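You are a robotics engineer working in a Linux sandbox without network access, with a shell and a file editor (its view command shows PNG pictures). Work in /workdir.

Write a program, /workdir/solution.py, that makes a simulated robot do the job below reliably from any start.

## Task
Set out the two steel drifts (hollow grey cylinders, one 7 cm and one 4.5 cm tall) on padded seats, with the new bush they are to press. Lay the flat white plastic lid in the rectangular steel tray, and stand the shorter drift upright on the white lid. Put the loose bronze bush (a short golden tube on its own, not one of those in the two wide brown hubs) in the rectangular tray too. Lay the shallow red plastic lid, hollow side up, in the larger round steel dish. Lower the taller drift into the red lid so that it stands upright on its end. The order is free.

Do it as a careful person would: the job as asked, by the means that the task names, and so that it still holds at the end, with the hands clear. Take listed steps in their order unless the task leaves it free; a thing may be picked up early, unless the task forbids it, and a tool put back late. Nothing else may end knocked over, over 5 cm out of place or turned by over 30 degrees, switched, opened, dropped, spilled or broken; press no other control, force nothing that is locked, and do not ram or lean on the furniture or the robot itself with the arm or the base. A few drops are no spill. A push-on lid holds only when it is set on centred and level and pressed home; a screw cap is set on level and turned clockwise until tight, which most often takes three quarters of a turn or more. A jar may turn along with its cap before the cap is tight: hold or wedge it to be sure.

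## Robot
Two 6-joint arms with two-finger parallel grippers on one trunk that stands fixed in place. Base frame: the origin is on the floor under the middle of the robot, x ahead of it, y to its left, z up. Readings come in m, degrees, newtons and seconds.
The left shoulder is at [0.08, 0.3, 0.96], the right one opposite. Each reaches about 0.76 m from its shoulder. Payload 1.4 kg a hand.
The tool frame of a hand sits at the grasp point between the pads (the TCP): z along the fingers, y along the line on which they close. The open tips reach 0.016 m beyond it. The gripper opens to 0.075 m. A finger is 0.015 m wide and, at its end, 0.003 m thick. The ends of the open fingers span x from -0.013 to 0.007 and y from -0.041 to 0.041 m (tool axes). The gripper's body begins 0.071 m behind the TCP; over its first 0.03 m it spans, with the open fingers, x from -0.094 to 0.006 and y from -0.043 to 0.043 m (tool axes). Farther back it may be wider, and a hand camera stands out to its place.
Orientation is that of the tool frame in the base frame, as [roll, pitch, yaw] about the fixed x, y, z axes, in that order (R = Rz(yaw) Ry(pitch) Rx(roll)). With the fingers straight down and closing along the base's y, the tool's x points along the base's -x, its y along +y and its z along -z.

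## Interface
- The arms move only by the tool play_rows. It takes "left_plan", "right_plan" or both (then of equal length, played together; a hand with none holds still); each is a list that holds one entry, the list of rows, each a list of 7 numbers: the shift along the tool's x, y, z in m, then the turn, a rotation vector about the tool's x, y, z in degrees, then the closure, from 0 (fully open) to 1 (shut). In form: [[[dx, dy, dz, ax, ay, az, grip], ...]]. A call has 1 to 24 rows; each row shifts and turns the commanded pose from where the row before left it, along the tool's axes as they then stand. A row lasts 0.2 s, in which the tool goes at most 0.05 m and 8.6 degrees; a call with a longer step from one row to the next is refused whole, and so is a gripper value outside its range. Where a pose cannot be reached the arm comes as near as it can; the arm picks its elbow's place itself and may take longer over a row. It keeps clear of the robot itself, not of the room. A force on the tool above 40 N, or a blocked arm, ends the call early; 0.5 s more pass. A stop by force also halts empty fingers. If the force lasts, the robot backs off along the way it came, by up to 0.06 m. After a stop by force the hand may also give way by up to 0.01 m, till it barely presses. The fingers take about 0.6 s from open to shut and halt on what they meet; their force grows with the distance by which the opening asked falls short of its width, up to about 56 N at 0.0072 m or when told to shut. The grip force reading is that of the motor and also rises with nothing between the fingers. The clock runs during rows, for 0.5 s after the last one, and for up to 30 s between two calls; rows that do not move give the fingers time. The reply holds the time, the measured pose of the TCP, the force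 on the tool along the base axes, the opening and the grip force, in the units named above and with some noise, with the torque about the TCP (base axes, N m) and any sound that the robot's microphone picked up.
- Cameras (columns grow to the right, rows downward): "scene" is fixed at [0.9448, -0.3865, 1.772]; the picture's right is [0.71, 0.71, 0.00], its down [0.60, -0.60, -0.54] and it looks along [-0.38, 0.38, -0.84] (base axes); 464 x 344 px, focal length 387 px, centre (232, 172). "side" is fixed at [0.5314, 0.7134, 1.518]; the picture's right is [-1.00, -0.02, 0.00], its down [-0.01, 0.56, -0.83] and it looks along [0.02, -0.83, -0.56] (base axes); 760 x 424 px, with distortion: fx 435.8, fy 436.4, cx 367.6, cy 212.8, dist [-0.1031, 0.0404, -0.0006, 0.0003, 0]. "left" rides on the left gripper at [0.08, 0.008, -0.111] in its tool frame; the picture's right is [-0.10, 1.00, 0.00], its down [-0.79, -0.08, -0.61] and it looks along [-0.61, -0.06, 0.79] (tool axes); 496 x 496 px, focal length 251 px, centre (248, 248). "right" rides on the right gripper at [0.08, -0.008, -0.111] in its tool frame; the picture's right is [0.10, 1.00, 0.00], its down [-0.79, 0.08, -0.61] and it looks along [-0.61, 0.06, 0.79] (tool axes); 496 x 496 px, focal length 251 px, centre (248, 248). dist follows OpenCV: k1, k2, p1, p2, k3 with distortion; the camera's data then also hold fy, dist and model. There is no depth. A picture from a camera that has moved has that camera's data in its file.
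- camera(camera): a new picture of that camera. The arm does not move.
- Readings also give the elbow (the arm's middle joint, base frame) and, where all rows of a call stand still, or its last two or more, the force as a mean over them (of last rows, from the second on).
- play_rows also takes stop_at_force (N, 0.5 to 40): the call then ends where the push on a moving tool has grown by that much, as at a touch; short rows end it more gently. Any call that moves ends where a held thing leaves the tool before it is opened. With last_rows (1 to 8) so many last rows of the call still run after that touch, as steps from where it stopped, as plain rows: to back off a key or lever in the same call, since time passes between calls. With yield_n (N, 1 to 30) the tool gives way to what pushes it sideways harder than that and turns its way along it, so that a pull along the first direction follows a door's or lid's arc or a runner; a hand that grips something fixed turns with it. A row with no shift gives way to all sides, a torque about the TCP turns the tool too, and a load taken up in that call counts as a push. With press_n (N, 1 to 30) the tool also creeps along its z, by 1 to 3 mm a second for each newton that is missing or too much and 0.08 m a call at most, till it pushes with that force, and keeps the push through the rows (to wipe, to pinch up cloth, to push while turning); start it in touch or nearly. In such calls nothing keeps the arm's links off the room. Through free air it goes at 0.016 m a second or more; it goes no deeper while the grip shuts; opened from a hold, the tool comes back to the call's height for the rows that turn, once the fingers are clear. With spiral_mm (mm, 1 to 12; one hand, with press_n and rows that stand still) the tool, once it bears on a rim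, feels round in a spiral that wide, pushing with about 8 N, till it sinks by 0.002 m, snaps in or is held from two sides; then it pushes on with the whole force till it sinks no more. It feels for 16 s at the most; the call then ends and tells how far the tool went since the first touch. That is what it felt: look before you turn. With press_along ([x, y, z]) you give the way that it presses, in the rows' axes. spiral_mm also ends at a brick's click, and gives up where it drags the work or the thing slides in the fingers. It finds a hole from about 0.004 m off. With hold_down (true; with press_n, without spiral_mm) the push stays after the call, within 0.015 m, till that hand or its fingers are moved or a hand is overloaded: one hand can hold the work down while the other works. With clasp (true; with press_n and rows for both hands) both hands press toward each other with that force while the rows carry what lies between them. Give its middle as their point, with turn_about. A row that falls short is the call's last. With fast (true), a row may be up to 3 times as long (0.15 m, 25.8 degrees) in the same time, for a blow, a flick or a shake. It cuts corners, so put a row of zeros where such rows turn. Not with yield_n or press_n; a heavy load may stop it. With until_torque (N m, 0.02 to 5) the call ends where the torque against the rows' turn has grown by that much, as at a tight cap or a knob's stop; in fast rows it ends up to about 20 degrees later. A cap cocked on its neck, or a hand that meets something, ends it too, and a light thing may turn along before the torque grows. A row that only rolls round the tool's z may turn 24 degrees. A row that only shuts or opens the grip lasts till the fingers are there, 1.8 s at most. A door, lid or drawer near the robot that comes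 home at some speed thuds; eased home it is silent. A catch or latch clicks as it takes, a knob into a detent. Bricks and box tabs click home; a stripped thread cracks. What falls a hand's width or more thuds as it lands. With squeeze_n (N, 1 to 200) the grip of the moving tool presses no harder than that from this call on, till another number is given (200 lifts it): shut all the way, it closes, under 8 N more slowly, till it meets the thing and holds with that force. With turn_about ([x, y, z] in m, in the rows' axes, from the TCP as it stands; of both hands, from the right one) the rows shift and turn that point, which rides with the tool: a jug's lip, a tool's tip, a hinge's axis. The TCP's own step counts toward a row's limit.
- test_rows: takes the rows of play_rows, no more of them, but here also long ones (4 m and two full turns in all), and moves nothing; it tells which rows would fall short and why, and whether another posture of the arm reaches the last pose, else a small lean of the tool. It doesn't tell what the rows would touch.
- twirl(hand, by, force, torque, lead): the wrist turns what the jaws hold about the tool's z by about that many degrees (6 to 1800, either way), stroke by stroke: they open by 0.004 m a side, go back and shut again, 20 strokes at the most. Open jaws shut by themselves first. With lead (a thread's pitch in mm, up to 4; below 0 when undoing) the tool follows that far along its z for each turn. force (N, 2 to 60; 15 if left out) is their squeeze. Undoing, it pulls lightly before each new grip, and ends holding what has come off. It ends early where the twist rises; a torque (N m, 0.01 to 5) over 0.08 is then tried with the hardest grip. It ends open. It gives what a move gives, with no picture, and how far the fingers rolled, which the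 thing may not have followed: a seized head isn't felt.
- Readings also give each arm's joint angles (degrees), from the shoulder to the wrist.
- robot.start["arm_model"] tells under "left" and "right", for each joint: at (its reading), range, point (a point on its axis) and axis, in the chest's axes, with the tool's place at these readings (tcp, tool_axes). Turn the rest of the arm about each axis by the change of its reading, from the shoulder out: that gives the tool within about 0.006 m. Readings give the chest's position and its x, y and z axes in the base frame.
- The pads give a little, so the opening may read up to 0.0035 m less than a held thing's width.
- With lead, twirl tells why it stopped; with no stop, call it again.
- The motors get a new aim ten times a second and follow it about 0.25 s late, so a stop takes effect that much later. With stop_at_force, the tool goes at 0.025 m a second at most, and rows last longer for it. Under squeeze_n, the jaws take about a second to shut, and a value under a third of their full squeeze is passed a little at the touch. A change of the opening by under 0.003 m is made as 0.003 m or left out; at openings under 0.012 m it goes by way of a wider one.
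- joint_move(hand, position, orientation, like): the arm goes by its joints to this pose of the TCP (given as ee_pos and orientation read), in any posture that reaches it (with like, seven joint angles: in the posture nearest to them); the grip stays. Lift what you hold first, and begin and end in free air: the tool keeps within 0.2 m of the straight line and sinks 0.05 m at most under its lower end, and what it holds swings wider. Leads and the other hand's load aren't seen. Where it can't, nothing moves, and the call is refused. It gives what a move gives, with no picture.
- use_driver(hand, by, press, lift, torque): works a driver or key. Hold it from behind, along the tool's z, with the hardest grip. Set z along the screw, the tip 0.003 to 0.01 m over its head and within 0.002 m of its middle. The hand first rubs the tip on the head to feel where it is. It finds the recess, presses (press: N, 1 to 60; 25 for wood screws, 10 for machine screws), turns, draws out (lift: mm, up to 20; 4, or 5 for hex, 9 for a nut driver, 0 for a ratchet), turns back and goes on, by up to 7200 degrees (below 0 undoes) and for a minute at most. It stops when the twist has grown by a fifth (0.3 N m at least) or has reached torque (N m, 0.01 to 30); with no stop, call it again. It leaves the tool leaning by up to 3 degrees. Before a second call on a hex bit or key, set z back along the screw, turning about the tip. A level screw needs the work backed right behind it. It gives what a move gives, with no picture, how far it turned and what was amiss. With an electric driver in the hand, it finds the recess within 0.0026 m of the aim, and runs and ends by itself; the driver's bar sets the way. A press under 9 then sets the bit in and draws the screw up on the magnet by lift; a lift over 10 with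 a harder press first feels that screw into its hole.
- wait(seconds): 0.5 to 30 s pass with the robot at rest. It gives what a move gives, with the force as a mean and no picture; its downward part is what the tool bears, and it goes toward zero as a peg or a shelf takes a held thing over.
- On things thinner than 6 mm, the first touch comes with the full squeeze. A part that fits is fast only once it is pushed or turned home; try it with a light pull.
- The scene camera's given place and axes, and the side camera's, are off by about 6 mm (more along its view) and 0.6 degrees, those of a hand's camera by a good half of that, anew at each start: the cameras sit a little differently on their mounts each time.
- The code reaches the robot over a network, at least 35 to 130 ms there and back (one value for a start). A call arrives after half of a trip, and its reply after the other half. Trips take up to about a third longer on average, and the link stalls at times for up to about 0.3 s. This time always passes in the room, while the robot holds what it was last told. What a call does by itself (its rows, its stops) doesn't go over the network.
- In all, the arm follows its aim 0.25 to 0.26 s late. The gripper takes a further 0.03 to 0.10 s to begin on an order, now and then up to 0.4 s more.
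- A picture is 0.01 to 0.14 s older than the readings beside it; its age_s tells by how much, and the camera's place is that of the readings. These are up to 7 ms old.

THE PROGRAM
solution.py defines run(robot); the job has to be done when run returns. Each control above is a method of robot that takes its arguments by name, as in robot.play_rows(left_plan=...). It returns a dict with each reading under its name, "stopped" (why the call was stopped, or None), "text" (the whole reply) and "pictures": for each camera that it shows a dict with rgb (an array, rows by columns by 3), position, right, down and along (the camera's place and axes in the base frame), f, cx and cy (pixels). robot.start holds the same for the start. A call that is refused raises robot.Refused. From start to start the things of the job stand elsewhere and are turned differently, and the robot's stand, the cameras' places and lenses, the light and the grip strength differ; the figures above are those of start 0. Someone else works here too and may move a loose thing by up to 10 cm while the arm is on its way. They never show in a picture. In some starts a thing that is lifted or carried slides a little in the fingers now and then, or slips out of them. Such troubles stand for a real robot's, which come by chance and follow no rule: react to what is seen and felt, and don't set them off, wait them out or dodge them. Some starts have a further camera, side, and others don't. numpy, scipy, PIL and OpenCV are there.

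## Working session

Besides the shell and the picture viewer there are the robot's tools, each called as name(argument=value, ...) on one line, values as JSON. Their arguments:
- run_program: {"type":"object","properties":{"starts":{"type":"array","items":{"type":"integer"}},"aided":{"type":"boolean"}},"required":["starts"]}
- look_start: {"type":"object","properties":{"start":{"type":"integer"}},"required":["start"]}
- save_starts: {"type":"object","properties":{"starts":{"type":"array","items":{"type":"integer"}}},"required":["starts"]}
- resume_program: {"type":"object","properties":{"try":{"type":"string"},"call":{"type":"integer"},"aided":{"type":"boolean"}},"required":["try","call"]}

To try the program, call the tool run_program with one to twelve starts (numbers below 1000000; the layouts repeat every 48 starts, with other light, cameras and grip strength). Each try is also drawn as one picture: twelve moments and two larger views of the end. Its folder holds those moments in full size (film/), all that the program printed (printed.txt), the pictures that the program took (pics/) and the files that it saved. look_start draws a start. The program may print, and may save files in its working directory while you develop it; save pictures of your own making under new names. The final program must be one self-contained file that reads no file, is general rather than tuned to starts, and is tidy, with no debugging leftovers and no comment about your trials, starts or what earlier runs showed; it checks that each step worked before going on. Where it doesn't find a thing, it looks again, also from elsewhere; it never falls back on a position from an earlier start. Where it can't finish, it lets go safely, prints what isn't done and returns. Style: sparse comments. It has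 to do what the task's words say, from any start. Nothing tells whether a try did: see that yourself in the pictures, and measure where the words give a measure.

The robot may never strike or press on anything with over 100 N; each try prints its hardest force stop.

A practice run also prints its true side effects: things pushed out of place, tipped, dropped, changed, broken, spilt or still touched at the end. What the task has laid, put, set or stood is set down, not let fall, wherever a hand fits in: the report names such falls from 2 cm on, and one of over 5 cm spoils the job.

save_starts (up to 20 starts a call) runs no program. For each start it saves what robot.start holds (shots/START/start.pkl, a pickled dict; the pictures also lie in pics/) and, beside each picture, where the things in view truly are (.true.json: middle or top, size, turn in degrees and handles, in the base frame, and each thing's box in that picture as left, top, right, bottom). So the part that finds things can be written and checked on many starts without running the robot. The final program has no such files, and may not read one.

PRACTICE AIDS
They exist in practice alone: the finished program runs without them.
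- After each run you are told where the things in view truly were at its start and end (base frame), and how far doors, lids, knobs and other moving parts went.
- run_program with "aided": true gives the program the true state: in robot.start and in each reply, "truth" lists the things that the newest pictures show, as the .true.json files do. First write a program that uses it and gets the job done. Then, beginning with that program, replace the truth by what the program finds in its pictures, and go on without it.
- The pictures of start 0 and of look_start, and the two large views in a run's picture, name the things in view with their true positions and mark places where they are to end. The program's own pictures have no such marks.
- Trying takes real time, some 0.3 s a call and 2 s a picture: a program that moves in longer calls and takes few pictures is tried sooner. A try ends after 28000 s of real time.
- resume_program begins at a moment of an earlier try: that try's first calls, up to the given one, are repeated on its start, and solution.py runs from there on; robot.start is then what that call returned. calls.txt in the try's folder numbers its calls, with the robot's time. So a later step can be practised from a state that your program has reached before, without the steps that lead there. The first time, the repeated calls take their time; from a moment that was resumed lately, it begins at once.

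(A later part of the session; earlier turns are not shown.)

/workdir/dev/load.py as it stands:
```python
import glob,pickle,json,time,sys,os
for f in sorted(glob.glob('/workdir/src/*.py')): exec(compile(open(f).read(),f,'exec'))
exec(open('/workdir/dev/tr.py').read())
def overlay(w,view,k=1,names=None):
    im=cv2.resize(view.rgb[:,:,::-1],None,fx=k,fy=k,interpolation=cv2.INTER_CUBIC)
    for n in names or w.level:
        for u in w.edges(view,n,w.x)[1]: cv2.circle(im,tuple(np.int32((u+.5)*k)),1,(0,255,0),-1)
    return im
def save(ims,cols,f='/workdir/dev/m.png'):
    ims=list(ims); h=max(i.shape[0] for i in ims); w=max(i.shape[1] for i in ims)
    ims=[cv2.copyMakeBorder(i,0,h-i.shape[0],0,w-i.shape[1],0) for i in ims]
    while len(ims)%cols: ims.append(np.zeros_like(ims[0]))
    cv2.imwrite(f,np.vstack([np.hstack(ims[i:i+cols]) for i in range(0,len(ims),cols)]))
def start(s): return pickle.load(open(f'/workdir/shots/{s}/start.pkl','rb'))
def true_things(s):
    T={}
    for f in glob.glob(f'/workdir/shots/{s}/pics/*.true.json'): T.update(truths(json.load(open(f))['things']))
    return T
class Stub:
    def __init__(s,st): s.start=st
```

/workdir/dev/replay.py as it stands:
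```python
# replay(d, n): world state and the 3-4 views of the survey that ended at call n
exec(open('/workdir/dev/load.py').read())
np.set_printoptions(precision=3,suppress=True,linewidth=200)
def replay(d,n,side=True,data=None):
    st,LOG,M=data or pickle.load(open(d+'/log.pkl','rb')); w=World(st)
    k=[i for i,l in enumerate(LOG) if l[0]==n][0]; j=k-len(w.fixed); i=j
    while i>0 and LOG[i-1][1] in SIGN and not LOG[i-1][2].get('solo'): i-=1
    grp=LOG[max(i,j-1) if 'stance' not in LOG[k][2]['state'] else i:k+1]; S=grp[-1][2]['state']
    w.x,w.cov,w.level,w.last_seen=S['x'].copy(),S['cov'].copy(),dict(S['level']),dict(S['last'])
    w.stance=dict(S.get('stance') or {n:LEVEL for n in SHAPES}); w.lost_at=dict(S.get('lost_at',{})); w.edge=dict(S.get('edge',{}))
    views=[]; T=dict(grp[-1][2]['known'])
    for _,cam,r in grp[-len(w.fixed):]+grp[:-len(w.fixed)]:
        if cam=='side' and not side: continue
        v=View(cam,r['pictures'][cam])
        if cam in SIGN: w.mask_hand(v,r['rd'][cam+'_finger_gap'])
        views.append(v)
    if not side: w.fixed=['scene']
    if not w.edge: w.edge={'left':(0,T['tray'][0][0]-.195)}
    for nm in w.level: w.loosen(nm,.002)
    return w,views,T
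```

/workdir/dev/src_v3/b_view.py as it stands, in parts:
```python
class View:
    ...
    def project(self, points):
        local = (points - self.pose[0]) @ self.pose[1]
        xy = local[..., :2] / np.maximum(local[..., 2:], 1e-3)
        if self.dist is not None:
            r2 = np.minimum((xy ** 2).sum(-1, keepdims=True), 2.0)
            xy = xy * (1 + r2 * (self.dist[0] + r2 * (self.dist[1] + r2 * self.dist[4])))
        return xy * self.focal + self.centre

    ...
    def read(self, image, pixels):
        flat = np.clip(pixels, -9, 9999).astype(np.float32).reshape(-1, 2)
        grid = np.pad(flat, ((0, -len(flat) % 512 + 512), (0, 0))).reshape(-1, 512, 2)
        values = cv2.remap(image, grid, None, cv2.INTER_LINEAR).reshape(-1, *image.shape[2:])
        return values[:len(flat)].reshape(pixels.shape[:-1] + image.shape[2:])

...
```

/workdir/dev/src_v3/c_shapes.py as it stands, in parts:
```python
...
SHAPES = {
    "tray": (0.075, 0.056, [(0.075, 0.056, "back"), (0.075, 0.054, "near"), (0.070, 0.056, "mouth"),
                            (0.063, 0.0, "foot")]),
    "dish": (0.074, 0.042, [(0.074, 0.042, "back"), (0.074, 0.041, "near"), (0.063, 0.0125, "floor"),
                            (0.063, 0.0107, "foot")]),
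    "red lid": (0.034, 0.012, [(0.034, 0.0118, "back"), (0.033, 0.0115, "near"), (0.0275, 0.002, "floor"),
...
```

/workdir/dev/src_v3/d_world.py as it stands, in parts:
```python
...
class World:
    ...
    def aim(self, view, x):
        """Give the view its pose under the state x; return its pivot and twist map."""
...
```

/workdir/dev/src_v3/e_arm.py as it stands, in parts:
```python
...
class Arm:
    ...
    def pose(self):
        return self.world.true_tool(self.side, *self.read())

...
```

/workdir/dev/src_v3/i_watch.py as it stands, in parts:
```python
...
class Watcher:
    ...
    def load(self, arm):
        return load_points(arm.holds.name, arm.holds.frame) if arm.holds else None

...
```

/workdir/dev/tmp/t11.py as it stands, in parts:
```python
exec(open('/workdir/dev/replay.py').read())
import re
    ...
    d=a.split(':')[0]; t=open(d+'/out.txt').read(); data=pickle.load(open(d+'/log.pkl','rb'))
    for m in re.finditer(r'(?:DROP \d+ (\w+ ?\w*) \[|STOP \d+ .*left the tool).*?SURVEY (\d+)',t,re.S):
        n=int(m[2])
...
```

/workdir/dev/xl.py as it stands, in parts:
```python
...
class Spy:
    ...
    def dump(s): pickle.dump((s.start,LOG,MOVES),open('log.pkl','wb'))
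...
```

run_program(starts=[0,2,6,8,9,10,12,14,20,36], aided=true)

```text
start 0: the program ran to its end; ended at 661 s after 278 calls; force stops 0; side effects: drift tipped; drift was dropped, not set down; picture: runs/026_start0/film.png
truly, at the start (base frame, m): tub lid middle [0.582, -0.313, 0.902], turned -95.0 degrees; steel parts tray top [0.73, -0.18, 0.902], turned -90.0 degrees; bush drift middle [0.591, -0.034, 0.922], turned 74.0 degrees; spare bronze bush middle [0.59, -0.18, 0.91], turned -90.0 degrees; red lid middle [0.687, 0.234, 0.906], turned 77.0 degrees; dish top [0.73, 0.04, 0.914], turned -90.0 degrees; bush drift middle [0.558, 0.115, 0.935], turned 132.0 degrees; red lid top [0.687, 0.234, 0.904], turned 77.0 degrees; steel parts tray middle [0.73, -0.18, 0.928], turned -90.0 degrees; hex key middle [0.704, -0.534, 0.902], turned -175.0 degrees; steel parts dish middle [0.73, 0.04, 0.921], turned -90.0 degrees
truly, at the end (base frame, m): tub lid middle [0.751, -0.147, 0.906], turned -102.0 degrees; steel parts tray top [0.73, -0.18, 0.902], turned -90.0 degrees; bush drift middle [0.739, -0.143, 0.931], turned 58.0 degrees; spare bronze bush middle [0.731, -0.218, 0.914], turned -104.0 degrees; red lid middle [0.848, -0.024, 0.916], turned 82.0 degrees; dish top [0.73, 0.04, 0.914], turned -90.0 degrees; bush drift middle [0.709, 0.055, 0.929], turned -156.0 degrees; red lid top [0.847, -0.025, 0.918], turned 82.0 degrees; steel parts tray middle [0.73, -0.18, 0.928], turned -90.0 degrees; hex key middle [0.704, -0.534, 0.902], turned -175.0 degrees
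truly, parts that move: pliers handle turns from 0 (shut) to 24 (open) degrees: -0 at the start, -0 to -0 on the way, -0 at the end; test key slides from 0 (shut) to 2 (open) mm: -0 at the start, -0 to -0 on the way, -0 at the end; tester on key slides from 0 (shut) to 2 (open) mm: -0 at the start, -0 to -0 on the way, -0 at the end; bath heat key slides from 0 (shut) to 2 (open) mm: -0 at the start, -0 to -0 on the way, -0 at the end; bath start key slides from 0 (shut) to 2 (open) mm: -0 at the start, -0 to -0 on the way, -0 at the end
Setback: the rows must be a list of 1 to 24 entries.
Setback: the left hand was stopped.
pending ['red lid']

start 2: the program ran to its end; ended at 344 s after 212 calls; force stops 0; side effects: drift tipped; picture: runs/026_start2/film.png
truly, at the start (base frame, m): tub lid middle [0.532, -0.215, 0.902], turned 169.0 degrees; steel parts tray top [0.68, -0.13, 0.902], turned -90.0 degrees; bush drift middle [0.539, 0.015, 0.922], turned -141.0 degrees; spare bronze bush middle [0.54, -0.13, 0.91], turned -90.0 degrees; red lid middle [0.527, 0.284, 0.906], turned 6.0 degrees; dish top [0.68, 0.09, 0.914], turned -90.0 degrees; bush drift middle [0.533, 0.076, 0.935], turned 164.0 degrees; red lid top [0.527, 0.284, 0.904], turned 6.0 degrees; hex key middle [0.654, -0.484, 0.902], turned -175.0 degrees; steel parts tray middle [0.68, -0.13, 0.928], turned -90.0 degrees; steel parts dish middle [0.68, 0.09, 0.921], turned -90.0 degrees; ring pliers middle [0.794, -0.478, 0.906], turned -90.0 degrees; pliers handle middle [0.781, -0.526, 0.906], turned to -0.0 degrees (shut 0.0, open 24.0); funnel middle [0.83, 0.19, 0.962], turned -90.0 degrees
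truly, at the end (base frame, m): tub lid middle [0.699, -0.103, 0.906], turned -173.0 degrees; steel parts tray top [0.68, -0.13, 0.902], turned -90.0 degrees; bush drift middle [0.7, -0.1, 0.931], turned 178.0 degrees; spare bronze bush middle [0.693, -0.174, 0.914], turned -114.0 degrees; red lid middle [0.67, 0.075, 0.92], turned -26.0 degrees; dish top [0.68, 0.09, 0.914], turned -90.0 degrees; bush drift middle [0.683, 0.061, 0.939], turned -123.0 degrees; red lid top [0.67, 0.075, 0.918], turned -26.0 degrees; steel parts tray middle [0.68, -0.13, 0.928], turned -90.0 degrees; hex key middle [0.654, -0.484, 0.902], turned -175.0 degrees; steel parts dish middle [0.68, 0.09, 0.921], turned -90.0 degrees
truly, parts that move: pliers handle turns from 0 (shut) to 24 (open) degrees: -0 at the start, -0 to -0 on the way, -0 at the end; test key slides from 0 (shut) to 2 (open) mm: -0 at the start, -0 to -0 on the way, -0 at the end; tester on key slides from 0 (shut) to 2 (open) mm: -0 at the start, -0 to -0 on the way, -0 at the end
Setback: the rows must be a list of 1 to 24 entries.
Setback: the left hand was stopped.
pending []

start 6: the program ran to its end; ended at 1195 s after 383 calls; force stops 0; side effects: drift tipped; picture: runs/026_start6/film.png
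truly, at the start (base frame, m): tub lid middle [0.58, -0.252, 0.902], turned 32.0 degrees; steel parts tray top [0.73, -0.13, 0.902], turned -90.0 degrees; bush drift middle [0.597, -0.069, 0.922], turned -142.0 degrees; spare bronze bush middle [0.59, -0.13, 0.91], turned -90.0 degrees; red lid middle [0.664, 0.309, 0.906], turned -12.0 degrees; dish top [0.73, 0.09, 0.914], turned -90.0 degrees; bush drift middle [0.55, 0.165, 0.935], turned 15.0 degrees; red lid top [0.664, 0.309, 0.904], turned -12.0 degrees; hex key middle [0.704, -0.484, 0.902], turned -175.0 degrees; steel parts tray middle [0.73, -0.13, 0.928], turned -90.0 degrees; steel parts dish middle [0.73, 0.09, 0.921], turned -90.0 degrees
truly, at the end (base frame, m): tub lid middle [0.746, -0.101, 0.906], turned 35.0 degrees; steel parts tray top [0.73, -0.13, 0.902], turned -90.0 degrees; bush drift middle [0.743, -0.102, 0.931], turned -137.0 degrees; spare bronze bush middle [0.726, -0.159, 0.914], turned -97.0 degrees; red lid middle [0.718, 0.095, 0.92], turned -35.0 degrees; dish top [0.73, 0.09, 0.914], turned -90.0 degrees; bush drift middle [0.718, 0.078, 0.939], turned 15.0 degrees; red lid top [0.718, 0.095, 0.918], turned -35.0 degrees; hex key middle [0.704, -0.484, 0.902], turned -175.0 degrees; steel parts tray middle [0.73, -0.13, 0.928], turned -90.0 degrees
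truly, parts that move: pliers handle turns from 0 (shut) to 24 (open) degrees: -0 at the start, -0 to -0 on the way, -0 at the end; test key slides from 0 (shut) to 2 (open) mm: -0 at the start, -0 to -0 on the way, -0 at the end; tester on key slides from 0 (shut) to 2 (open) mm: -0 at the start, -0 to -0 on the way, -0 at the end; bath heat key slides from 0 (shut) to 2 (open) mm: -0 at the start, -0 to -0 on the way, -0 at the end; bath start key slides from 0 (shut) to 2 (open) mm: -0 at the start, -0 to -0 on the way, -0 at the end
Setback: the left hand was stopped.
Setback: the short drift is not where it was.
Setback: the rows must be a list of 1 to 24 entries.
pending ['red lid']

start 8: the program ran to its end; ended at 632 s after 257 calls; force stops 0; side effects: drift tipped; drift was dropped, not set down; picture: runs/026_start8/film.png
truly, at the start (base frame, m): tub lid middle [0.531, -0.169, 0.902], turned 59.0 degrees; steel parts tray top [0.68, -0.03, 0.902], turned -90.0 degrees; bush drift middle [0.537, 0.028, 0.922], turned -56.0 degrees; spare bronze bush middle [0.54, -0.03, 0.91], turned -90.0 degrees; red lid middle [0.517, 0.205, 0.906], turned 17.0 degrees; dish top [0.666, 0.201, 0.914], turned -164.0 degrees; bush drift middle [0.502, 0.124, 0.935], turned 135.0 degrees; red lid top [0.517, 0.205, 0.904], turned 17.0 degrees; steel parts dish middle [0.666, 0.201, 0.921], turned -164.0 degrees; ring pliers middle [0.794, -0.378, 0.906], turned -90.0 degrees; steel parts tray middle [0.68, -0.03, 0.928], turned -90.0 degrees; pliers handle middle [0.781, -0.426, 0.906], turned to -0.0 degrees (shut 0.0, open 24.0); funnel middle [0.83, 0.29, 0.962], turned -90.0 degrees
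truly, at the end (base frame, m): tub lid middle [0.69, -0.002, 0.906], turned 95.0 degrees; steel parts tray top [0.676, -0.029, 0.902], turned -90.0 degrees; bush drift middle [0.634, -0.057, 0.926], turned -169.0 degrees; spare bronze bush middle [0.678, -0.07, 0.914], turned -145.0 degrees; red lid middle [0.665, 0.2, 0.92], turned 21.0 degrees; dish top [0.666, 0.201, 0.914], turned -164.0 degrees; bush drift middle [0.678, 0.202, 0.939], turned 116.0 degrees; red lid top [0.665, 0.2, 0.918], turned 21.0 degrees; hex key middle [0.654, -0.384, 0.902], turned -175.0 degrees; steel parts dish middle [0.666, 0.201, 0.921], turned -164.0 degrees; steel parts tray middle [0.676, -0.029, 0.928], turned -90.0 degrees; ring pliers middle [0.794, -0.378, 0.906], turned -90.0 degrees
truly, parts that move: pliers handle turns from 0 (shut) to 24 (open) degrees: -0 at the start, -0 to -0 on the way, -0 at the end; test key slides from 0 (shut) to 2 (open) mm: -0 at the start, -0 to -0 on the way, -0 at the end; tester on key slides from 0 (shut) to 2 (open) mm: -0 at the start, -0 to -0 on the way, -0 at the end; bath heat key slides from 0 (shut) to 2 (open) mm: -0 at the start, -0 to -0 on the way, -0 at the end
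Setback: the left hand was stopped.
Setback: the left hand was stopped.
pending ['red lid']

start 9: the program ran to its end; ended at 444 s after 208 calls; force stops 0; side effects: drift tipped; drift was dropped, not set down; picture: runs/026_start9/film.png
truly, at the start (base frame, m): tub lid middle [0.588, -0.239, 0.902], turned 83.0 degrees; steel parts tray top [0.73, -0.08, 0.902], turned -90.0 degrees; bush drift middle [0.576, 0.009, 0.922], turned 65.0 degrees; spare bronze bush middle [0.59, -0.08, 0.91], turned -90.0 degrees; red lid middle [0.71, 0.268, 0.906], turned -92.0 degrees; dish top [0.708, 0.131, 0.914], turned -9.0 degrees; bush drift middle [0.564, 0.245, 0.935], turned -28.0 degrees; red lid top [0.71, 0.268, 0.904], turned -92.0 degrees; hex key middle [0.704, -0.434, 0.902], turned -175.0 degrees; steel parts dish middle [0.708, 0.131, 0.921], turned -9.0 degrees; steel parts tray middle [0.73, -0.08, 0.928], turned -90.0 degrees; ring pliers middle [0.844, -0.428, 0.906], turned -90.0 degrees
truly, at the end (base frame, m): tub lid middle [0.75, -0.067, 0.906], turned 109.0 degrees; steel parts tray top [0.729, -0.08, 0.902], turned -90.0 degrees; bush drift middle [0.721, -0.021, 0.929], turned 84.0 degrees; spare bronze bush middle [0.715, -0.126, 0.914], turned -111.0 degrees; red lid middle [0.716, 0.101, 0.92], turned -66.0 degrees; dish top [0.706, 0.13, 0.914], turned -13.0 degrees; bush drift middle [0.693, 0.168, 0.93], turned -73.0 degrees; red lid top [0.716, 0.101, 0.918], turned -66.0 degrees; hex key middle [0.704, -0.434, 0.902], turned -175.0 degrees; steel parts dish middle [0.706, 0.13, 0.921], turned -13.0 degrees
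truly, parts that move: pliers handle turns from 0 (shut) to 24 (open) degrees: -0 at the start, -0 to -0 on the way, -0 at the end; test key slides from 0 (shut) to 2 (open) mm: -0 at the start, -0 to -0 on the way, -0 at the end; tester on key slides from 0 (shut) to 2 (open) mm: -0 at the start, -0 to -0 on the way, -0 at the end; bath heat key slides from 0 (shut) to 2 (open) mm: -0 at the start, -0 to -0 on the way, -0 at the end; bath start key slides from 0 (shut) to 2 (open) mm: -0 at the start, -0 to -0 on the way, -0 at the end
Setback: the left hand was stopped.
Setback: the right hand was stopped.
pending []

start 10: the program ran to its end; ended at 422 s after 224 calls; force stops 0; side effects: drift tipped; picture: runs/026_start10/film.png
truly, at the start (base frame, m): tub lid middle [0.526, -0.232, 0.902], turned -178.0 degrees; steel parts tray top [0.68, -0.13, 0.902], turned -90.0 degrees; bush drift middle [0.562, -0.055, 0.922], turned -5.0 degrees; spare bronze bush middle [0.54, -0.13, 0.91], turned -90.0 degrees; red lid middle [0.56, 0.228, 0.906], turned 103.0 degrees; dish top [0.68, 0.09, 0.914], turned -90.0 degrees; bush drift middle [0.505, 0.049, 0.935], turned -22.0 degrees; red lid top [0.56, 0.228, 0.904], turned 103.0 degrees; hex key middle [0.654, -0.484, 0.902], turned -175.0 degrees; steel parts tray middle [0.68, -0.13, 0.928], turned -90.0 degrees; steel parts dish middle [0.68, 0.09, 0.921], turned -90.0 degrees; ring pliers middle [0.794, -0.478, 0.906], turned -90.0 degrees; pliers handle middle [0.781, -0.526, 0.906], turned to -0.0 degrees (shut 0.0, open 24.0); funnel middle [0.83, 0.19, 0.962], turned -90.0 degrees
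truly, at the end (base frame, m): tub lid middle [0.698, -0.103, 0.906], turned -144.0 degrees; steel parts tray top [0.679, -0.13, 0.902], turned -90.0 degrees; bush drift middle [0.558, -0.052, 0.922], turned -6.0 degrees; spare bronze bush middle [0.681, -0.175, 0.914], turned -122.0 degrees; red lid middle [0.651, 0.062, 0.942], turned -45.0 degrees; dish top [0.68, 0.09, 0.914], turned -90.0 degrees; bush drift middle [0.686, 0.067, 0.929], turned 86.0 degrees; red lid top [0.65, 0.061, 0.943], turned -45.0 degrees; hex key middle [0.654, -0.484, 0.902], turned -175.0 degrees; steel parts tray middle [0.679, -0.13, 0.928], turned -90.0 degrees; steel parts dish middle [0.68, 0.09, 0.921], turned -90.0 degrees
truly, parts that move: pliers handle turns from 0 (shut) to 24 (open) degrees: -0 at the start, -0 to -0 on the way, -0 at the end; test key slides from 0 (shut) to 2 (open) mm: -0 at the start, -0 to -0 on the way, -0 at the end; tester on key slides from 0 (shut) to 2 (open) mm: -0 at the start, -0 to -0 on the way, -0 at the end
Setback: the right hand was stopped.
Setback: the left hand was stopped.
pending ['red lid']

start 12: the program ran to its end; ended at 373 s after 198 calls; force stops 0; side effects: drift tipped; drift tipped; drift was dropped, not set down; drift was dropped, not set down; picture: runs/026_start12/film.png
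truly, at the start (base frame, m): tub lid middle [0.603, -0.289, 0.902], turned 176.0 degrees; steel parts tray top [0.73, -0.13, 0.902], turned -90.0 degrees; bush drift middle [0.592, -0.062, 0.922], turned -32.0 degrees; spare bronze bush middle [0.59, -0.13, 0.91], turned -90.0 degrees; red lid middle [0.666, 0.292, 0.906], turned 179.0 degrees; dish top [0.73, 0.09, 0.914], turned -90.0 degrees; bush drift middle [0.557, 0.052, 0.935], turned 32.0 degrees; red lid top [0.666, 0.292, 0.904], turned 179.0 degrees; hex key middle [0.704, -0.484, 0.902], turned -175.0 degrees; steel parts tray middle [0.73, -0.13, 0.928], turned -90.0 degrees; steel parts dish middle [0.73, 0.09, 0.921], turned -90.0 degrees
truly, at the end (base frame, m): tub lid middle [0.728, -0.108, 0.906], turned 176.0 degrees; steel parts tray top [0.729, -0.13, 0.902], turned -90.0 degrees; bush drift middle [0.74, -0.124, 0.931], turned -107.0 degrees; spare bronze bush middle [0.715, -0.164, 0.914], turned -104.0 degrees; red lid middle [0.735, 0.122, 0.92], turned 20.0 degrees; dish top [0.732, 0.091, 0.914], turned -89.0 degrees; bush drift middle [0.721, 0.066, 0.93], turned 64.0 degrees; red lid top [0.735, 0.122, 0.918], turned 20.0 degrees; hex key middle [0.704, -0.484, 0.902], turned -175.0 degrees; steel parts tray middle [0.729, -0.13, 0.928], turned -90.0 degrees; steel parts dish middle [0.732, 0.091, 0.921], turned -89.0 degrees
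truly, parts that move: pliers handle turns from 0 (shut) to 24 (open) degrees: -0 at the start, -0 to -0 on the way, -0 at the end; test key slides from 0 (shut) to 2 (open) mm: -0 at the start, -0 to -0 on the way, -0 at the end; tester on key slides from 0 (shut) to 2 (open) mm: -0 at the start, -0 to -0 on the way, -0 at the end; bath heat key slides from 0 (shut) to 2 (open) mm: -0 at the start, -0 to -0 on the way, -0 at the end; bath start key slides from 0 (shut) to 2 (open) mm: -0 at the start, -0 to -0 on the way, -0 at the end
Setback: the right hand was stopped.
Setback: the left hand was stopped.
pending []

start 14: the program ran to its end; ended at 386 s after 197 calls; force stops 0; side effects: drift tipped; drift tipped; drift was dropped, not set down; picture: runs/026_start14/film.png
truly, at the start (base frame, m): tub lid middle [0.531, -0.283, 0.902], turned -157.0 degrees; steel parts tray top [0.68, -0.13, 0.902], turned -90.0 degrees; bush drift middle [0.544, -0.016, 0.922], turned 68.0 degrees; spare bronze bush middle [0.54, -0.13, 0.91], turned -90.0 degrees; red lid middle [0.545, 0.303, 0.906], turned -174.0 degrees; dish top [0.665, 0.076, 0.914], turned 99.0 degrees; bush drift middle [0.527, 0.121, 0.935], turned -9.0 degrees; red lid top [0.545, 0.303, 0.904], turned -174.0 degrees; hex key middle [0.654, -0.484, 0.902], turned -175.0 degrees; steel parts dish middle [0.665, 0.076, 0.921], turned 99.0 degrees; clutch drum middle [0.671, -0.809, 0.94], turned -90.0 degrees; ring pliers middle [0.794, -0.478, 0.906], turned -90.0 degrees; pliers handle middle [0.781, -0.526, 0.906], turned to -0.0 degrees (shut 0.0, open 24.0); funnel middle [0.83, 0.19, 0.962], turned -90.0 degrees; shift solenoid middle [0.722, -0.71, 1.011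], turned -158.0 degrees
truly, at the end (base frame, m): tub lid middle [0.699, -0.098, 0.906], turned -165.0 degrees; steel parts tray top [0.679, -0.129, 0.902], turned -90.0 degrees; bush drift middle [0.639, -0.067, 0.931], turned 63.0 degrees; spare bronze bush middle [0.654, -0.171, 0.914], turned -105.0 degrees; red lid middle [0.65, 0.074, 0.92], turned 178.0 degrees; dish top [0.665, 0.076, 0.914], turned 99.0 degrees; bush drift middle [0.693, 0.087, 0.938], turned -101.0 degrees; red lid top [0.65, 0.074, 0.918], turned 178.0 degrees; hex key middle [0.654, -0.484, 0.902], turned -175.0 degrees; steel parts dish middle [0.665, 0.076, 0.921], turned 99.0 degrees
truly, parts that move: pliers handle turns from 0 (shut) to 24 (open) degrees: -0 at the start, -0 to -0 on the way, -0 at the end; test key slides from 0 (shut) to 2 (open) mm: -0 at the start, -0 to -0 on the way, -0 at the end; tester on key slides from 0 (shut) to 2 (open) mm: -0 at the start, -0 to -0 on the way, -0 at the end; bath heat key slides from 0 (shut) to 2 (open) mm: -0 at the start, -0 to -0 on the way, -0 at the end
Setback: the right hand was stopped.
Setback: the left hand was stopped.
pending []

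start 20: the program ran to its end; ended at 908 s after 312 calls; force stops 0; side effects: drift tipped; drift on the floor; drift was dropped, not set down; drift was dropped, not set down; picture: runs/026_start20/film.png
truly, at the start (base frame, m): tub lid middle [0.538, -0.304, 0.902], turned -81.0 degrees; steel parts tray top [0.68, -0.18, 0.902], turned -90.0 degrees; bush drift middle [0.508, -0.121, 0.922], turned 123.0 degrees; spare bronze bush middle [0.54, -0.18, 0.91], turned -90.0 degrees; red lid middle [0.684, 0.2, 0.906], turned 90.0 degrees; dish top [0.659, 0.053, 0.914], turned -100.0 degrees; bush drift middle [0.524, -0.003, 0.935], turned 29.0 degrees; red lid top [0.684, 0.2, 0.904], turned 90.0 degrees; steel parts dish middle [0.659, 0.053, 0.921], turned -100.0 degrees
truly, at the end (base frame, m): tub lid middle [0.7, -0.151, 0.906], turned -83.0 degrees; steel parts tray top [0.68, -0.18, 0.902], turned -90.0 degrees; bush drift middle [0.664, -0.141, 0.931], turned 115.0 degrees; spare bronze bush middle [0.67, -0.213, 0.914], turned -121.0 degrees; red lid middle [0.655, 0.053, 0.92], turned 78.0 degrees; dish top [0.659, 0.053, 0.914], turned -100.0 degrees; bush drift middle [-0.272, -0.553, 0.016], turned 156.0 degrees; red lid top [0.655, 0.053, 0.918], turned 78.0 degrees; hex key middle [0.654, -0.534, 0.902], turned -175.0 degrees; steel parts dish middle [0.659, 0.053, 0.921], turned -100.0 degrees
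truly, parts that move: pliers handle turns from 0 (shut) to 24 (open) degrees: -0 at the start, -0 to -0 on the way, -0 at the end; test key slides from 0 (shut) to 2 (open) mm: -0 at the start, -0 to -0 on the way, -0 at the end; tester on key slides from 0 (shut) to 2 (open) mm: -0 at the start, -0 to -0 on the way, -0 at the end; bath heat key slides from 0 (shut) to 2 (open) mm: -0 at the start, -0 to -0 on the way, -0 at the end; bath start key slides from 0 (shut) to 2 (open) mm: -0 at the start, -0 to -0 on the way, -0 at the end
Setback: the right hand was stopped.
Setback: the left hand was stopped.
pending ['white lid']

start 36: the program ran to its end; ended at 430 s after 244 calls; force stops 0; side effects: drift tipped; gel lid was dropped, not set down; drift was dropped, not set down; tub lid was let fall 6 cm into its place; picture: runs/026_start36/film.png
truly, at the start (base frame, m): tub lid middle [0.45, -0.25, 0.902], turned -90.0 degrees; steel parts tray top [0.58, -0.13, 0.902], turned -90.0 degrees; bush drift middle [0.455, -0.021, 0.922], turned -40.0 degrees; spare bronze bush middle [0.44, -0.13, 0.91], turned -90.0 degrees; red lid middle [0.45, 0.327, 0.906], turned -141.0 degrees; dish top [0.58, 0.09, 0.914], turned -90.0 degrees; bush drift middle [0.424, 0.065, 0.935], turned -34.0 degrees; red lid top [0.45, 0.327, 0.904], turned -141.0 degrees; hex key middle [0.554, -0.484, 0.902], turned -175.0 degrees; steel parts tray middle [0.58, -0.13, 0.928], turned -90.0 degrees; steel parts dish middle [0.58, 0.09, 0.921], turned -90.0 degrees; ring pliers middle [0.694, -0.478, 0.906], turned -90.0 degrees; pliers handle middle [0.681, -0.526, 0.906], turned to -0.0 degrees (shut 0.0, open 24.0); funnel middle [0.73, 0.19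, 0.962], turned -90.0 degrees
truly, at the end (base frame, m): tub lid middle [0.602, -0.111, 0.912], turned -84.0 degrees; steel parts tray top [0.58, -0.13, 0.902], turned -90.0 degrees; bush drift middle [0.553, -0.075, 0.926], turned -50.0 degrees; spare bronze bush middle [0.577, -0.164, 0.914], turned -112.0 degrees; red lid middle [0.591, 0.089, 0.92], turned -162.0 degrees; dish top [0.58, 0.09, 0.914], turned -90.0 degrees; bush drift middle [0.531, 0.091, 0.946], turned -25.0 degrees; red lid top [0.591, 0.089, 0.918], turned -162.0 degrees; hex key middle [0.554, -0.484, 0.902], turned -175.0 degrees; steel parts tray middle [0.58, -0.13, 0.928], turned -90.0 degrees; steel parts dish middle [0.58, 0.09, 0.921], turned -90.0 degrees
truly, parts that move: pliers handle turns from 0 (shut) to 24 (open) degrees: -0 at the start, -0 to -0 on the way, -0 at the end; test key slides from 0 (shut) to 2 (open) mm: -0 at the start, -0 to -0 on the way, -0 at the end; tester on key slides from 0 (shut) to 2 (open) mm: -0 at the start, -0 to -0 on the way, -0 at the end; bath heat key slides from 0 (shut) to 2 (open) mm: -0 at the start, -0 to -0 on the way, -0 at the end
Setback: the white lid is not where it was.
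Setback: the right hand was stopped.
Setback: the left hand was stopped.
pending ['white lid']
```

```bash
cd /workdir; for s in 0 2 6 8 9 10 12 14 20 36; do echo "== $s"; grep -A3 -E "DROP|left the tool|SETBACK the rows" runs/026_start$s/out.txt | grep -E "DROP|left the tool|SURVEY|rows must" | cut -c1-260; done; grep -E "SETBACK|STOP|OPTION|release|TEXT" runs/026_start36/out.txt | head -20 | cut -c1-200
```

```text
== 0
#110 SETBACK the rows must be a list of 1 to 24 entries
SURVEY 120 tr14(10,-2) di11(8,-4) re37(7,-4) ta26(8,-6) wh10(8,-2) bu24(7,-5) missing [('short drift', [0.358, -0.295, 1.057], 16)]
DROP 196 tall drift [0.684 0.039 1.086]
SURVEY 213 tr23(9,-1) di19(8,-6) wh6(10,-2) bu31(7,-3) ta15(37,-203)T0/90 missing [('red lid', [0.848, -0.024, 0.916], 161), ('short drift', [0.739, -0.143, 0.931], 0)]
SURVEY 229 tr24(8,0) di20(8,-5) wh2(9,-5) bu40(6,-2) missing [('red lid', [0.848, -0.024, 0.916], 161), ('short drift', [0.739, -0.143, 0.931], 0), ('tall drift', [0.709, 0.055, 0.929], 90)]
== 2
#106 SETBACK the rows must be a list of 1 to 24 entries
SURVEY 116 tr16(2,1) di24(0,-3) re31(1,-2) ta37(1,-2) wh9(-1,-1) bu15(-1,-2) missing [('short drift', [0.372, -0.284, 1.058], 11)]
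DROP 195 tall drift [0.674 0.088 1.04 ]
SURVEY 211 tr23(4,0) di27(3,-2) wh13(0,-2) bu39(0,-3) re3(2,-2) ta9(20,-165)T0/80 missing [('short drift', [0.7, -0.1, 0.931], 0)]
== 6
DROP 112 tall drift [0.717 0.097 1.054]
SURVEY 129 tr24(10,1) di23(7,-0) bu43(7,-3) sh25(7,-3) wh7(10,-2) missing [('red lid', [0.718, 0.095, 0.92], 0), ('tall drift', [0.718, 0.078, 0.939], 80)]
SURVEY 146 tr26(9,1) di23(7,0) bu46(7,-3) sh27(7,-3) wh11(10,-2) missing [('red lid', [0.718, 0.095, 0.92], 0), ('tall drift', [0.718, 0.078, 0.939], 80)]
#196 SETBACK the rows must be a list of 1 to 24 entries
SURVEY 213 tr20(8,2) di19(6,-2) bu44(7,-3) wh7(11,-1) missing [('red lid', [0.718, 0.095, 0.92], 0), ('short drift', [0.364, -0.292, 1.062], 23), ('tall drift', [0.718, 0.078, 0.939], 80)]
SURVEY 230 tr28(9,1) di20(7,-1) bu47(8,-2) wh8(9,0) missing [('red lid', [0.718, 0.095, 0.92], 0), ('short drift', [0.358, -0.29, 1.073], 24), ('tall drift', [0.718, 0.078, 0.939], 80)]
== 8
DROP 110 short drift [ 0.668 -0.007  1.014]
SURVEY 125 tr23(10,-2) di26(7,-3) re28(7,-5) ta25(8,-5) wh22(8,-2) bu40(3,-4) sh15(6,-3) missing []
DROP 178 tall drift [0.663 0.196 1.037]
SURVEY 195 tr23(9,-2) di24(8,-4) wh17(7,2) bu30(4,-3) missing [('red lid', [0.665, 0.2, 0.92], 0), ('short drift', [0.634, -0.057, 0.926], 0), ('tall drift', [0.678, 0.202, 0.939], 81)]
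SURVEY 210 tr23(8,-2) di25(8,-3) wh19(8,1) bu27(2,-0) missing [('red lid', [0.665, 0.2, 0.92], 0), ('short drift', [0.634, -0.057, 0.926], 0), ('tall drift', [0.678, 0.202, 0.939], 81)]
== 9
DROP 115 tall drift [0.706 0.137 1.039]
SURVEY 132 tr26(2,3) di15(2,-1) bu42(1,1) sh22(1,1) wh18(2,3) re15(-0,0) missing [('tall drift', [0.693, 0.168, 0.93], 90)]
DROP 150 short drift [ 0.721 -0.061  1.039]
SURVEY 169 tr27(3,2) di11(2,-1) bu51(0,1) wh9(2,5) re29(-1,-2) missing [('short drift', [0.721, -0.021, 0.929], 11), ('tall drift', [0.693, 0.168, 0.93], 90)]
== 10
   STOP 108 stopped in row 4 (right hand): the held thing left the tool; the commanded pose is now the measured one
DROP 108 short drift [ 0.564 -0.047  1.059]
SURVEY 122 tr30(2,3) di29(0,1) re45(1,2) ta55(0,2) wh25(4,2) bu50(-2,0) sh37(-0,1) missing []
DROP 174 tall drift [0.675 0.08  1.053]
SURVEY 190 tr25(1,1) di26(0,2) wh18(3,2) bu45(-3,-0) re29(-0,1)T138/134 missing [('short drift', [0.558, -0.052, 0.922], 0), ('tall drift', [0.686, 0.067, 0.929], 90)]
== 12
DROP 110 short drift [ 0.727 -0.096  1.03 ]
SURVEY 127 tr27(5,2) di15(4,1) re37(3,2) ta23(4,-0) bu32(5,-0) wh10(2,2) sh32(4,-1)T180/180 missing []
DROP 181 tall drift [0.711 0.083 1.064]
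SURVEY 198 tr26(6,2) di15(5,2) bu26(3,2) wh6(-5,-1) re17(2,1) missing [('short drift', [0.74, -0.124, 0.931], 180), ('tall drift', [0.721, 0.066, 0.93], 90)]
== 14
DROP 108 short drift [ 0.688 -0.098  0.998]
SURVEY 125 tr28(-1,3) di18(-3,2) re25(-2,2) ta15(1,-1) wh21(-2,5) bu27(-3,4) missing [('short drift', [0.639, -0.067, 0.931], 58)]
DROP 181 tall drift [0.658 0.076 1.039]
SURVEY 197 tr23(2,3) di20(-1,1) wh14(0,3) bu22(-0,5) re25(-1,1) ta18(-0,-0)T102/104 missing [('short drift', [0.639, -0.067, 0.931], 58)]
== 20
DROP 109 short drift [ 0.684 -0.138  1.022]
SURVEY 127 tr27(3,2) di22(2,-0) re32(3,-0) ta20(2,0) bu38(-1,3) sh27(4,-1) missing [('white lid', [0.7, -0.151, 0.906], 0)]
SURVEY 143 tr31(2,3) di25(3,0) re34(3,-1) ta28(3,0) bu46(-1,3) missing [('white lid', [0.7, -0.151, 0.906], 0), ('short drift', [0.664, -0.141, 0.931], 0)]
DROP 226 tall drift [0.644 0.055 1.059]
SURVEY 248 tr31(3,3) di33(4,-0) bu50(-0,3) re51(2,-0) missing [('white lid', [0.7, -0.151, 0.906], 0), ('short drift', [0.664, -0.141, 0.931], 0), ('tall drift', [-0.272, -0.553, 0.016], 90)]
== 36
DROP 127 short drift [ 0.594 -0.087  1.008]
SURVEY 141 tr25(-2,6) di28(-4,3) re35(-3,4) ta29(-3,4) wh12(1,0)T0/7 bu57(-4,3) sh29(-4,3) missing []
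DROP 196 tall drift [0.579 0.093 1.026]
SURVEY 210 tr26(-3,6) di23(-2,2) bu45(-2,5) re29(-4,2) ta33(-2,2)T58/56 wh17(-3,1)T12/7 missing [('short drift', [0.553, -0.075, 0.926], 0)]
#10 OPTION white lid right seat_goal 0.0108 None None None
#17 SETBACK the white lid is not where it was
#26 OPTION white lid right seat_goal 0.0114 None None None
  release #60 r [ 0.568  -0.0977  0.9541] t52.6 err [1. 1. 4.] F [-0.  1.  2.] gap 0.0122 0.0 slack 161/158
#71 OPTION bush right seat_goal 0.0112 [ 0.43  -0.13   0.923] az25 t49 0.0550 0.0280
  release #101 r [ 0.5705 -0.1607  0.9232] t49.9 err [3. 0. 6.] F [-2. -1.  2.] gap 0.0348 0.0 slack 124/126
#111 OPTION short drift right seat_goal 0.0120 [ 0.449 -0.02   0.938] az36 t49 0.0750 0.0360
#127 SETBACK the right hand was stopped
#141 OPTION red lid left seat_goal 0.0117 [0.443 0.33  0.919] az5 t43 0.0750 0.0680
  release #171 l [0.5775 0.0929 0.9323] t44.4 err [ 3. -2.  7.] F [0. 0. 1.] gap 0.075 0.0 slack 75/80
#181 OPTION tall drift left seat_goal 0.0120 [0.419 0.07  0.959] az-33 t49 0.0750 0.0320
#196 SETBACK the left hand was stopped
#210 OPTION None None () -1.0000 None None None
#218 OPTION None None () -1.0000 None None None
#226 OPTION None None () -1.0000 None None None
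#234 OPTION None None () -1.0000 None None None
#242 OPTION None None () -1.0000 None None None
```

```bash
cd /workdir; cat > /tmp/u4.py <<'E'
exec(open('/workdir/dev/replay.py').read())
import re
ims=[]
for a in sys.argv[2:]:
    d=f'runs/{sys.argv[1]}_start{a}'; t=open(d+'/out.txt').read(); data=pickle.load(open(d+'/log.pkl','rb'))
    for m in re.finditer(r'(?:DROP \d+ (\w+ ?\w*) \[|STOP \d+ .*left the tool).*?SURVEY (\d+)',t,re.S):
        n=int(m[2]); w,views,T=replay(d,n,side=False,data=data)
        if not w.lost_at: continue
        nm=list(w.lost_at)[-1]
        for v in views: w.aim(v,w.x)
        views=[views[0]]+sorted(views[1:],key=lambda v:np.linalg.norm(v.pose[0]-T[nm][3]))[:1]
        for v in views:
            k=3 if v.name=='scene' else 1; im=cv2.resize(v.rgb[:,:,::-1],None,fx=k,fy=k,interpolation=cv2.INTER_CUBIC)
            u=(np.clip(v.project(T[nm][3]),0,v.size)*k).astype(int); im=cv2.copyMakeBorder(im,100,100,100,100,0); im=im[u[1]:u[1]+200,u[0]:u[0]+200].copy(); cv2.putText(im,f'{a} {n} t{T[nm][2]}',(3,15),0,.5,(0,255,0),2); ims.append(im)
save(ims,8)
E
rm -f dev/m.png; OMP_NUM_THREADS=1 python3 /tmp/u4.py 026 0 2 6 8 9 10 12 14 20 36
```

```text
(no output)
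```

View /workdir/dev/m.png

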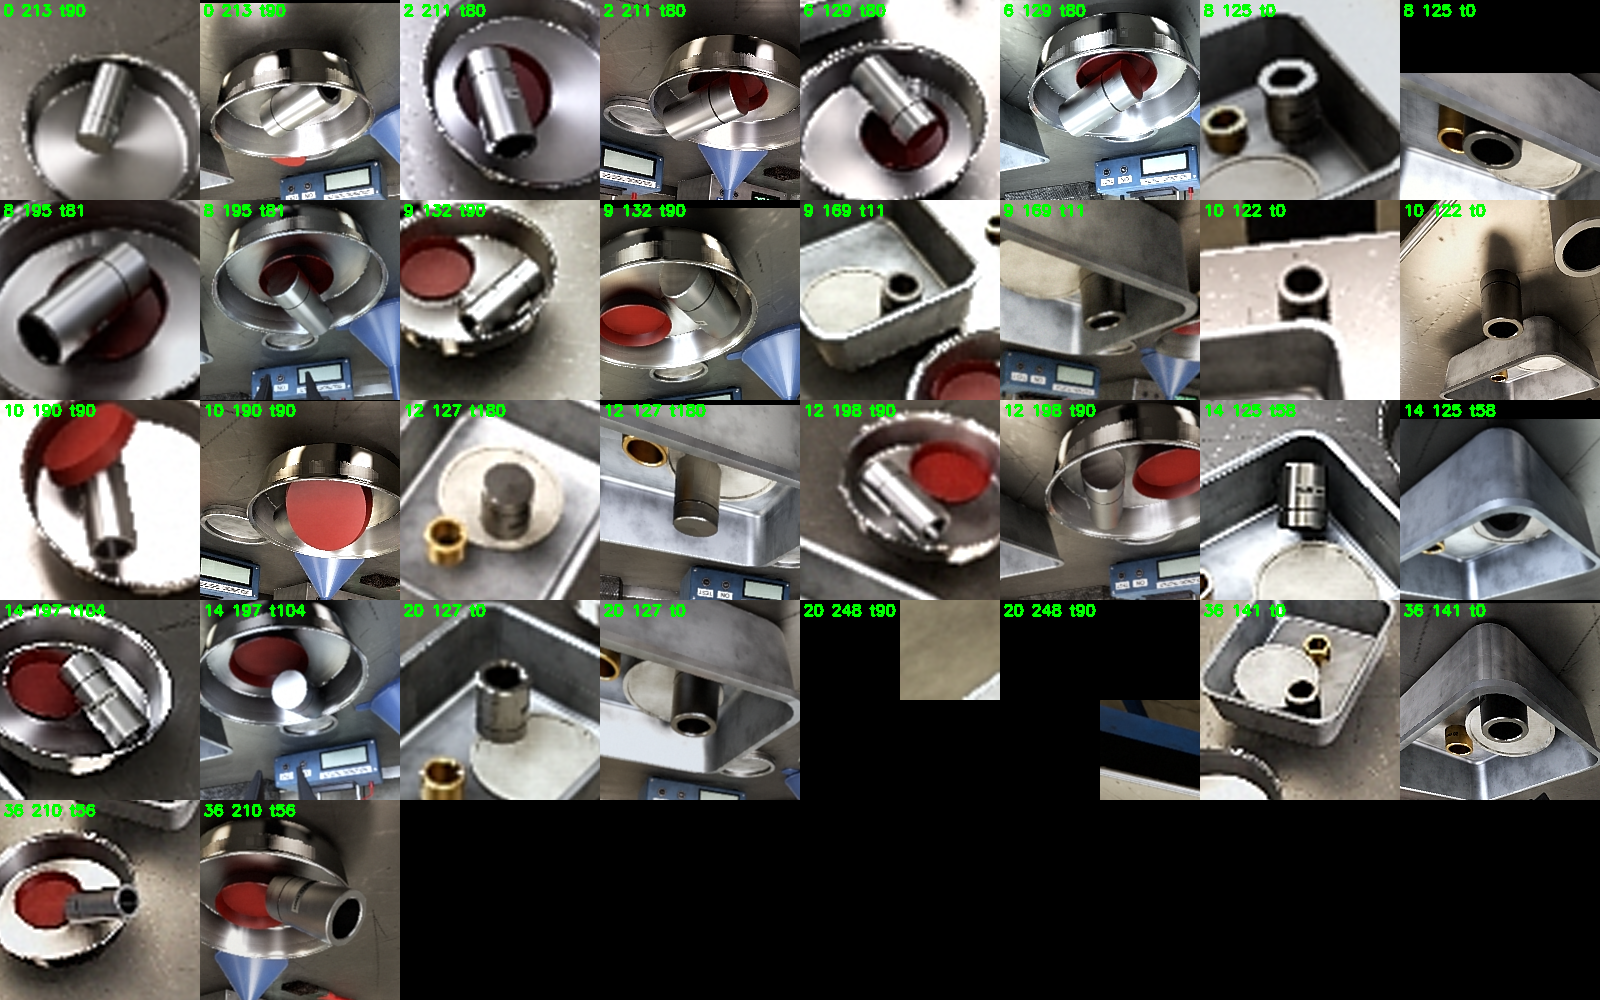

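```bash
cd /workdir
cat > /tmp/cases.py <<'E'
exec(open('/workdir/dev/replay.py').read())
import re
out=[]
for d in sorted(glob.glob('runs/02[1-6]_start*'))+sorted(glob.glob('runs/01[89]_start*')+glob.glob('runs/020_start*')):
    if not os.path.exists(d+'/out.txt'): continue
    t=open(d+'/out.txt').read(); ms=list(re.finditer(r'(?:DROP \d+ (\w+ ?\w*) \[|STOP \d+ .*left the tool).*?SURVEY (\d+)',t,re.S))
    if not ms: continue
    data=pickle.load(open(d+'/log.pkl','rb'))
    for m in ms:
        n=int(m[2])
        try: w,views,T=replay(d,n,side=True,data=data)
        except Exception as e: print(d,n,'ERR',e); continue
        print(d,n,len(views),[(k,T[k][3].tolist(),T[k][2]) for k in w.lost_at],[k for k in SHAPES if k not in w.level and k not in w.lost_at])
E
OMP_NUM_THREADS=1 python3 /tmp/cases.py
```

```text
runs/021_start23 92 6 [('bush', [0.714, -0.178, 0.918], 90)] []
runs/021_start23 123 6 [('short drift', [0.634, -0.072, 0.926], 0)] []
runs/021_start23 153 6 [('red lid', [0.59, 0.197, 0.906], 0)] []
runs/021_start23 225 6 [('tall drift', [0.673, 0.093, 0.93], 90)] []
runs/021_start25 91 6 [('bush', [0.696, -0.15, 0.914], 0)] []
runs/021_start25 307 10 [('tall drift', [0.746, 0.084, 0.938], 98), ('red lid', [0.752, 0.079, 0.92], 0), ('short drift', [0.619, -0.111, 0.918], 90)] []
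runs/021_start26 86 6 [('bush', [0.528, -0.145, 0.91], 180)] []
runs/021_start26 149 6 [('short drift', [0.587, -0.033, 0.918], 90)] []
runs/021_start26 174 5 [('red lid', [0.662, 0.253, 0.906], 0)] []
runs/021_start26 246 6 [('tall drift', [0.537, 0.142, 0.916], 90)] []
runs/021_start27 92 6 [('bush', [0.676, -0.141, 0.918], 90)] []
runs/021_start27 125 6 [('short drift', [0.684, -0.071, 0.926], 0)] []
runs/021_start27 208 6 [('red lid', [0.645, 0.242, 0.906], 0)] []
runs/021_start27 279 6 [('tall drift', [0.687, 0.106, 0.945], 59)] []
runs/021_start28 85 5 [('bush', [0.635, -0.188, 0.91], 0)] []
runs/021_start28 152 6 [('short drift', [0.584, -0.152, 0.918], 90)] []
runs/021_start28 185 6 [('red lid', [0.703, 0.067, 0.92], 0)] []
runs/021_start28 214 6 [('tall drift', [0.628, -0.034, 0.916], 90)] []
runs/021_start29 108 6 [('bush', [0.64, -0.154, 0.914], 0)] []
runs/021_start29 140 6 [('short drift', [0.663, -0.07, 0.93], 12)] []
runs/021_start29 189 6 [('red lid', [0.656, 0.203, 0.906], 0)] []
runs/021_start29 261 6 [('tall drift', [0.631, 0.092, 0.946], 56)] []
runs/021_start30 79 5 [('red lid', [0.675, 0.32, 0.906], 0)] []
runs/021_start30 150 6 [('tall drift', [0.587, 0.175, 0.935], 0)] []
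runs/021_start30 219 6 [('bush', [0.682, -0.101, 0.914], 0)] []
runs/021_start30 253 6 [('short drift', [0.628, 0.161, 0.918], 90)] []
runs/021_start31 104 6 [('bush', [0.636, -0.144, 0.91], 0)] []
runs/021_start31 169 6 [('short drift', [0.575, -0.119, 0.918], 90)] []
runs/021_start31 205 6 [('red lid', [0.705, 0.108, 0.92], 0)] []Traceback (most recent call last):
  File "/tmp/cases.py", line 8, in <module>
    data=pickle.load(open(d+'/log.pkl','rb'))
EOFError: Ran out of input
```

```bash
cd /workdir; mkdir -p /tmp/cs; cat > /tmp/cases.py <<'E'
exec(open('/workdir/dev/replay.py').read())
import re
for d in sorted(glob.glob('runs/'+sys.argv[1]+'_start*')):
    if not os.path.exists(d+'/out.txt'): continue
    t=open(d+'/out.txt').read(); ms=list(re.finditer(r'(?:DROP \d+ (\w+ ?\w*) \[|STOP \d+ .*left the tool).*?SURVEY (\d+)',t,re.S))
    if not ms: continue
    try: data=pickle.load(open(d+'/log.pkl','rb'))
    except Exception as e: print(d,'ERR'); continue
    for m in ms:
        n=int(m[2])
        try: w,views,T=replay(d,n,side=True,data=data)
        except Exception as e: print(d,n,'ERR',e); continue
        if not w.lost_at: continue
        st,LOG,M=data; k=[i for i,l in enumerate(LOG) if l[0]==n][0]
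        pickle.dump((st,LOG[max(0,k-14):k+1],[]),open('/tmp/cs/%s_%s_%d.pkl'%(d[5:8],d.split('start')[1],n),'wb'))
        if d[5:8]!='021': print(d,n,len(views),[(k,T[k][3].tolist(),T[k][2]) for k in w.lost_at],[k for k in SHAPES if k not in w.level and k not in w.lost_at])
E
OMP_NUM_THREADS=1 python3 /tmp/cases.py '02[1-6]'; ls /tmp/cs | wc -l; ls -la runs/02[2-6]*/log.pkl | awk '{print $5}' | sort -n | tail -3
```

```text
runs/024_start34 ERR
runs/025_start35 200 6 [('tall drift', [0.716, 0.092, 0.945], 69)] []
runs/026_start0 213 6 [('tall drift', [0.709, 0.055, 0.929], 90)] ['short drift']
runs/026_start10 122 6 [('short drift', [0.558, -0.052, 0.922], 0)] []
runs/026_start10 190 6 [('tall drift', [0.686, 0.067, 0.929], 90)] ['short drift']
runs/026_start12 127 6 [('short drift', [0.74, -0.124, 0.931], 180)] []
runs/026_start12 198 6 [('tall drift', [0.721, 0.066, 0.93], 90)] ['short drift']
runs/026_start14 125 6 [('short drift', [0.639, -0.067, 0.931], 58)] []
runs/026_start14 197 6 [('tall drift', [0.693, 0.087, 0.938], 104)] ['short drift']
runs/026_start2 211 6 [('tall drift', [0.683, 0.061, 0.939], 80)] ['short drift']
runs/026_start20 127 6 [('short drift', [0.664, -0.141, 0.931], 0)] []
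runs/026_start20 248 8 [('white lid', [0.7, -0.151, 0.906], 0), ('tall drift', [-0.272, -0.553, 0.016], 90)] ['short drift']
runs/026_start36 141 6 [('short drift', [0.553, -0.075, 0.926], 0)] []
runs/026_start36 210 6 [('tall drift', [0.531, 0.091, 0.946], 56)] ['short drift']
runs/026_start6 129 6 [('tall drift', [0.718, 0.078, 0.939], 80)] []
runs/026_start8 125 6 [('short drift', [0.634, -0.057, 0.926], 0)] []
runs/026_start8 195 6 [('tall drift', [0.678, 0.202, 0.939], 81)] ['short drift']
runs/026_start9 132 6 [('tall drift', [0.693, 0.168, 0.93], 90)] []
runs/026_start9 169 6 [('short drift', [0.721, -0.021, 0.929], 11)] ['tall drift']
47
64587341
72974623
92741040
```

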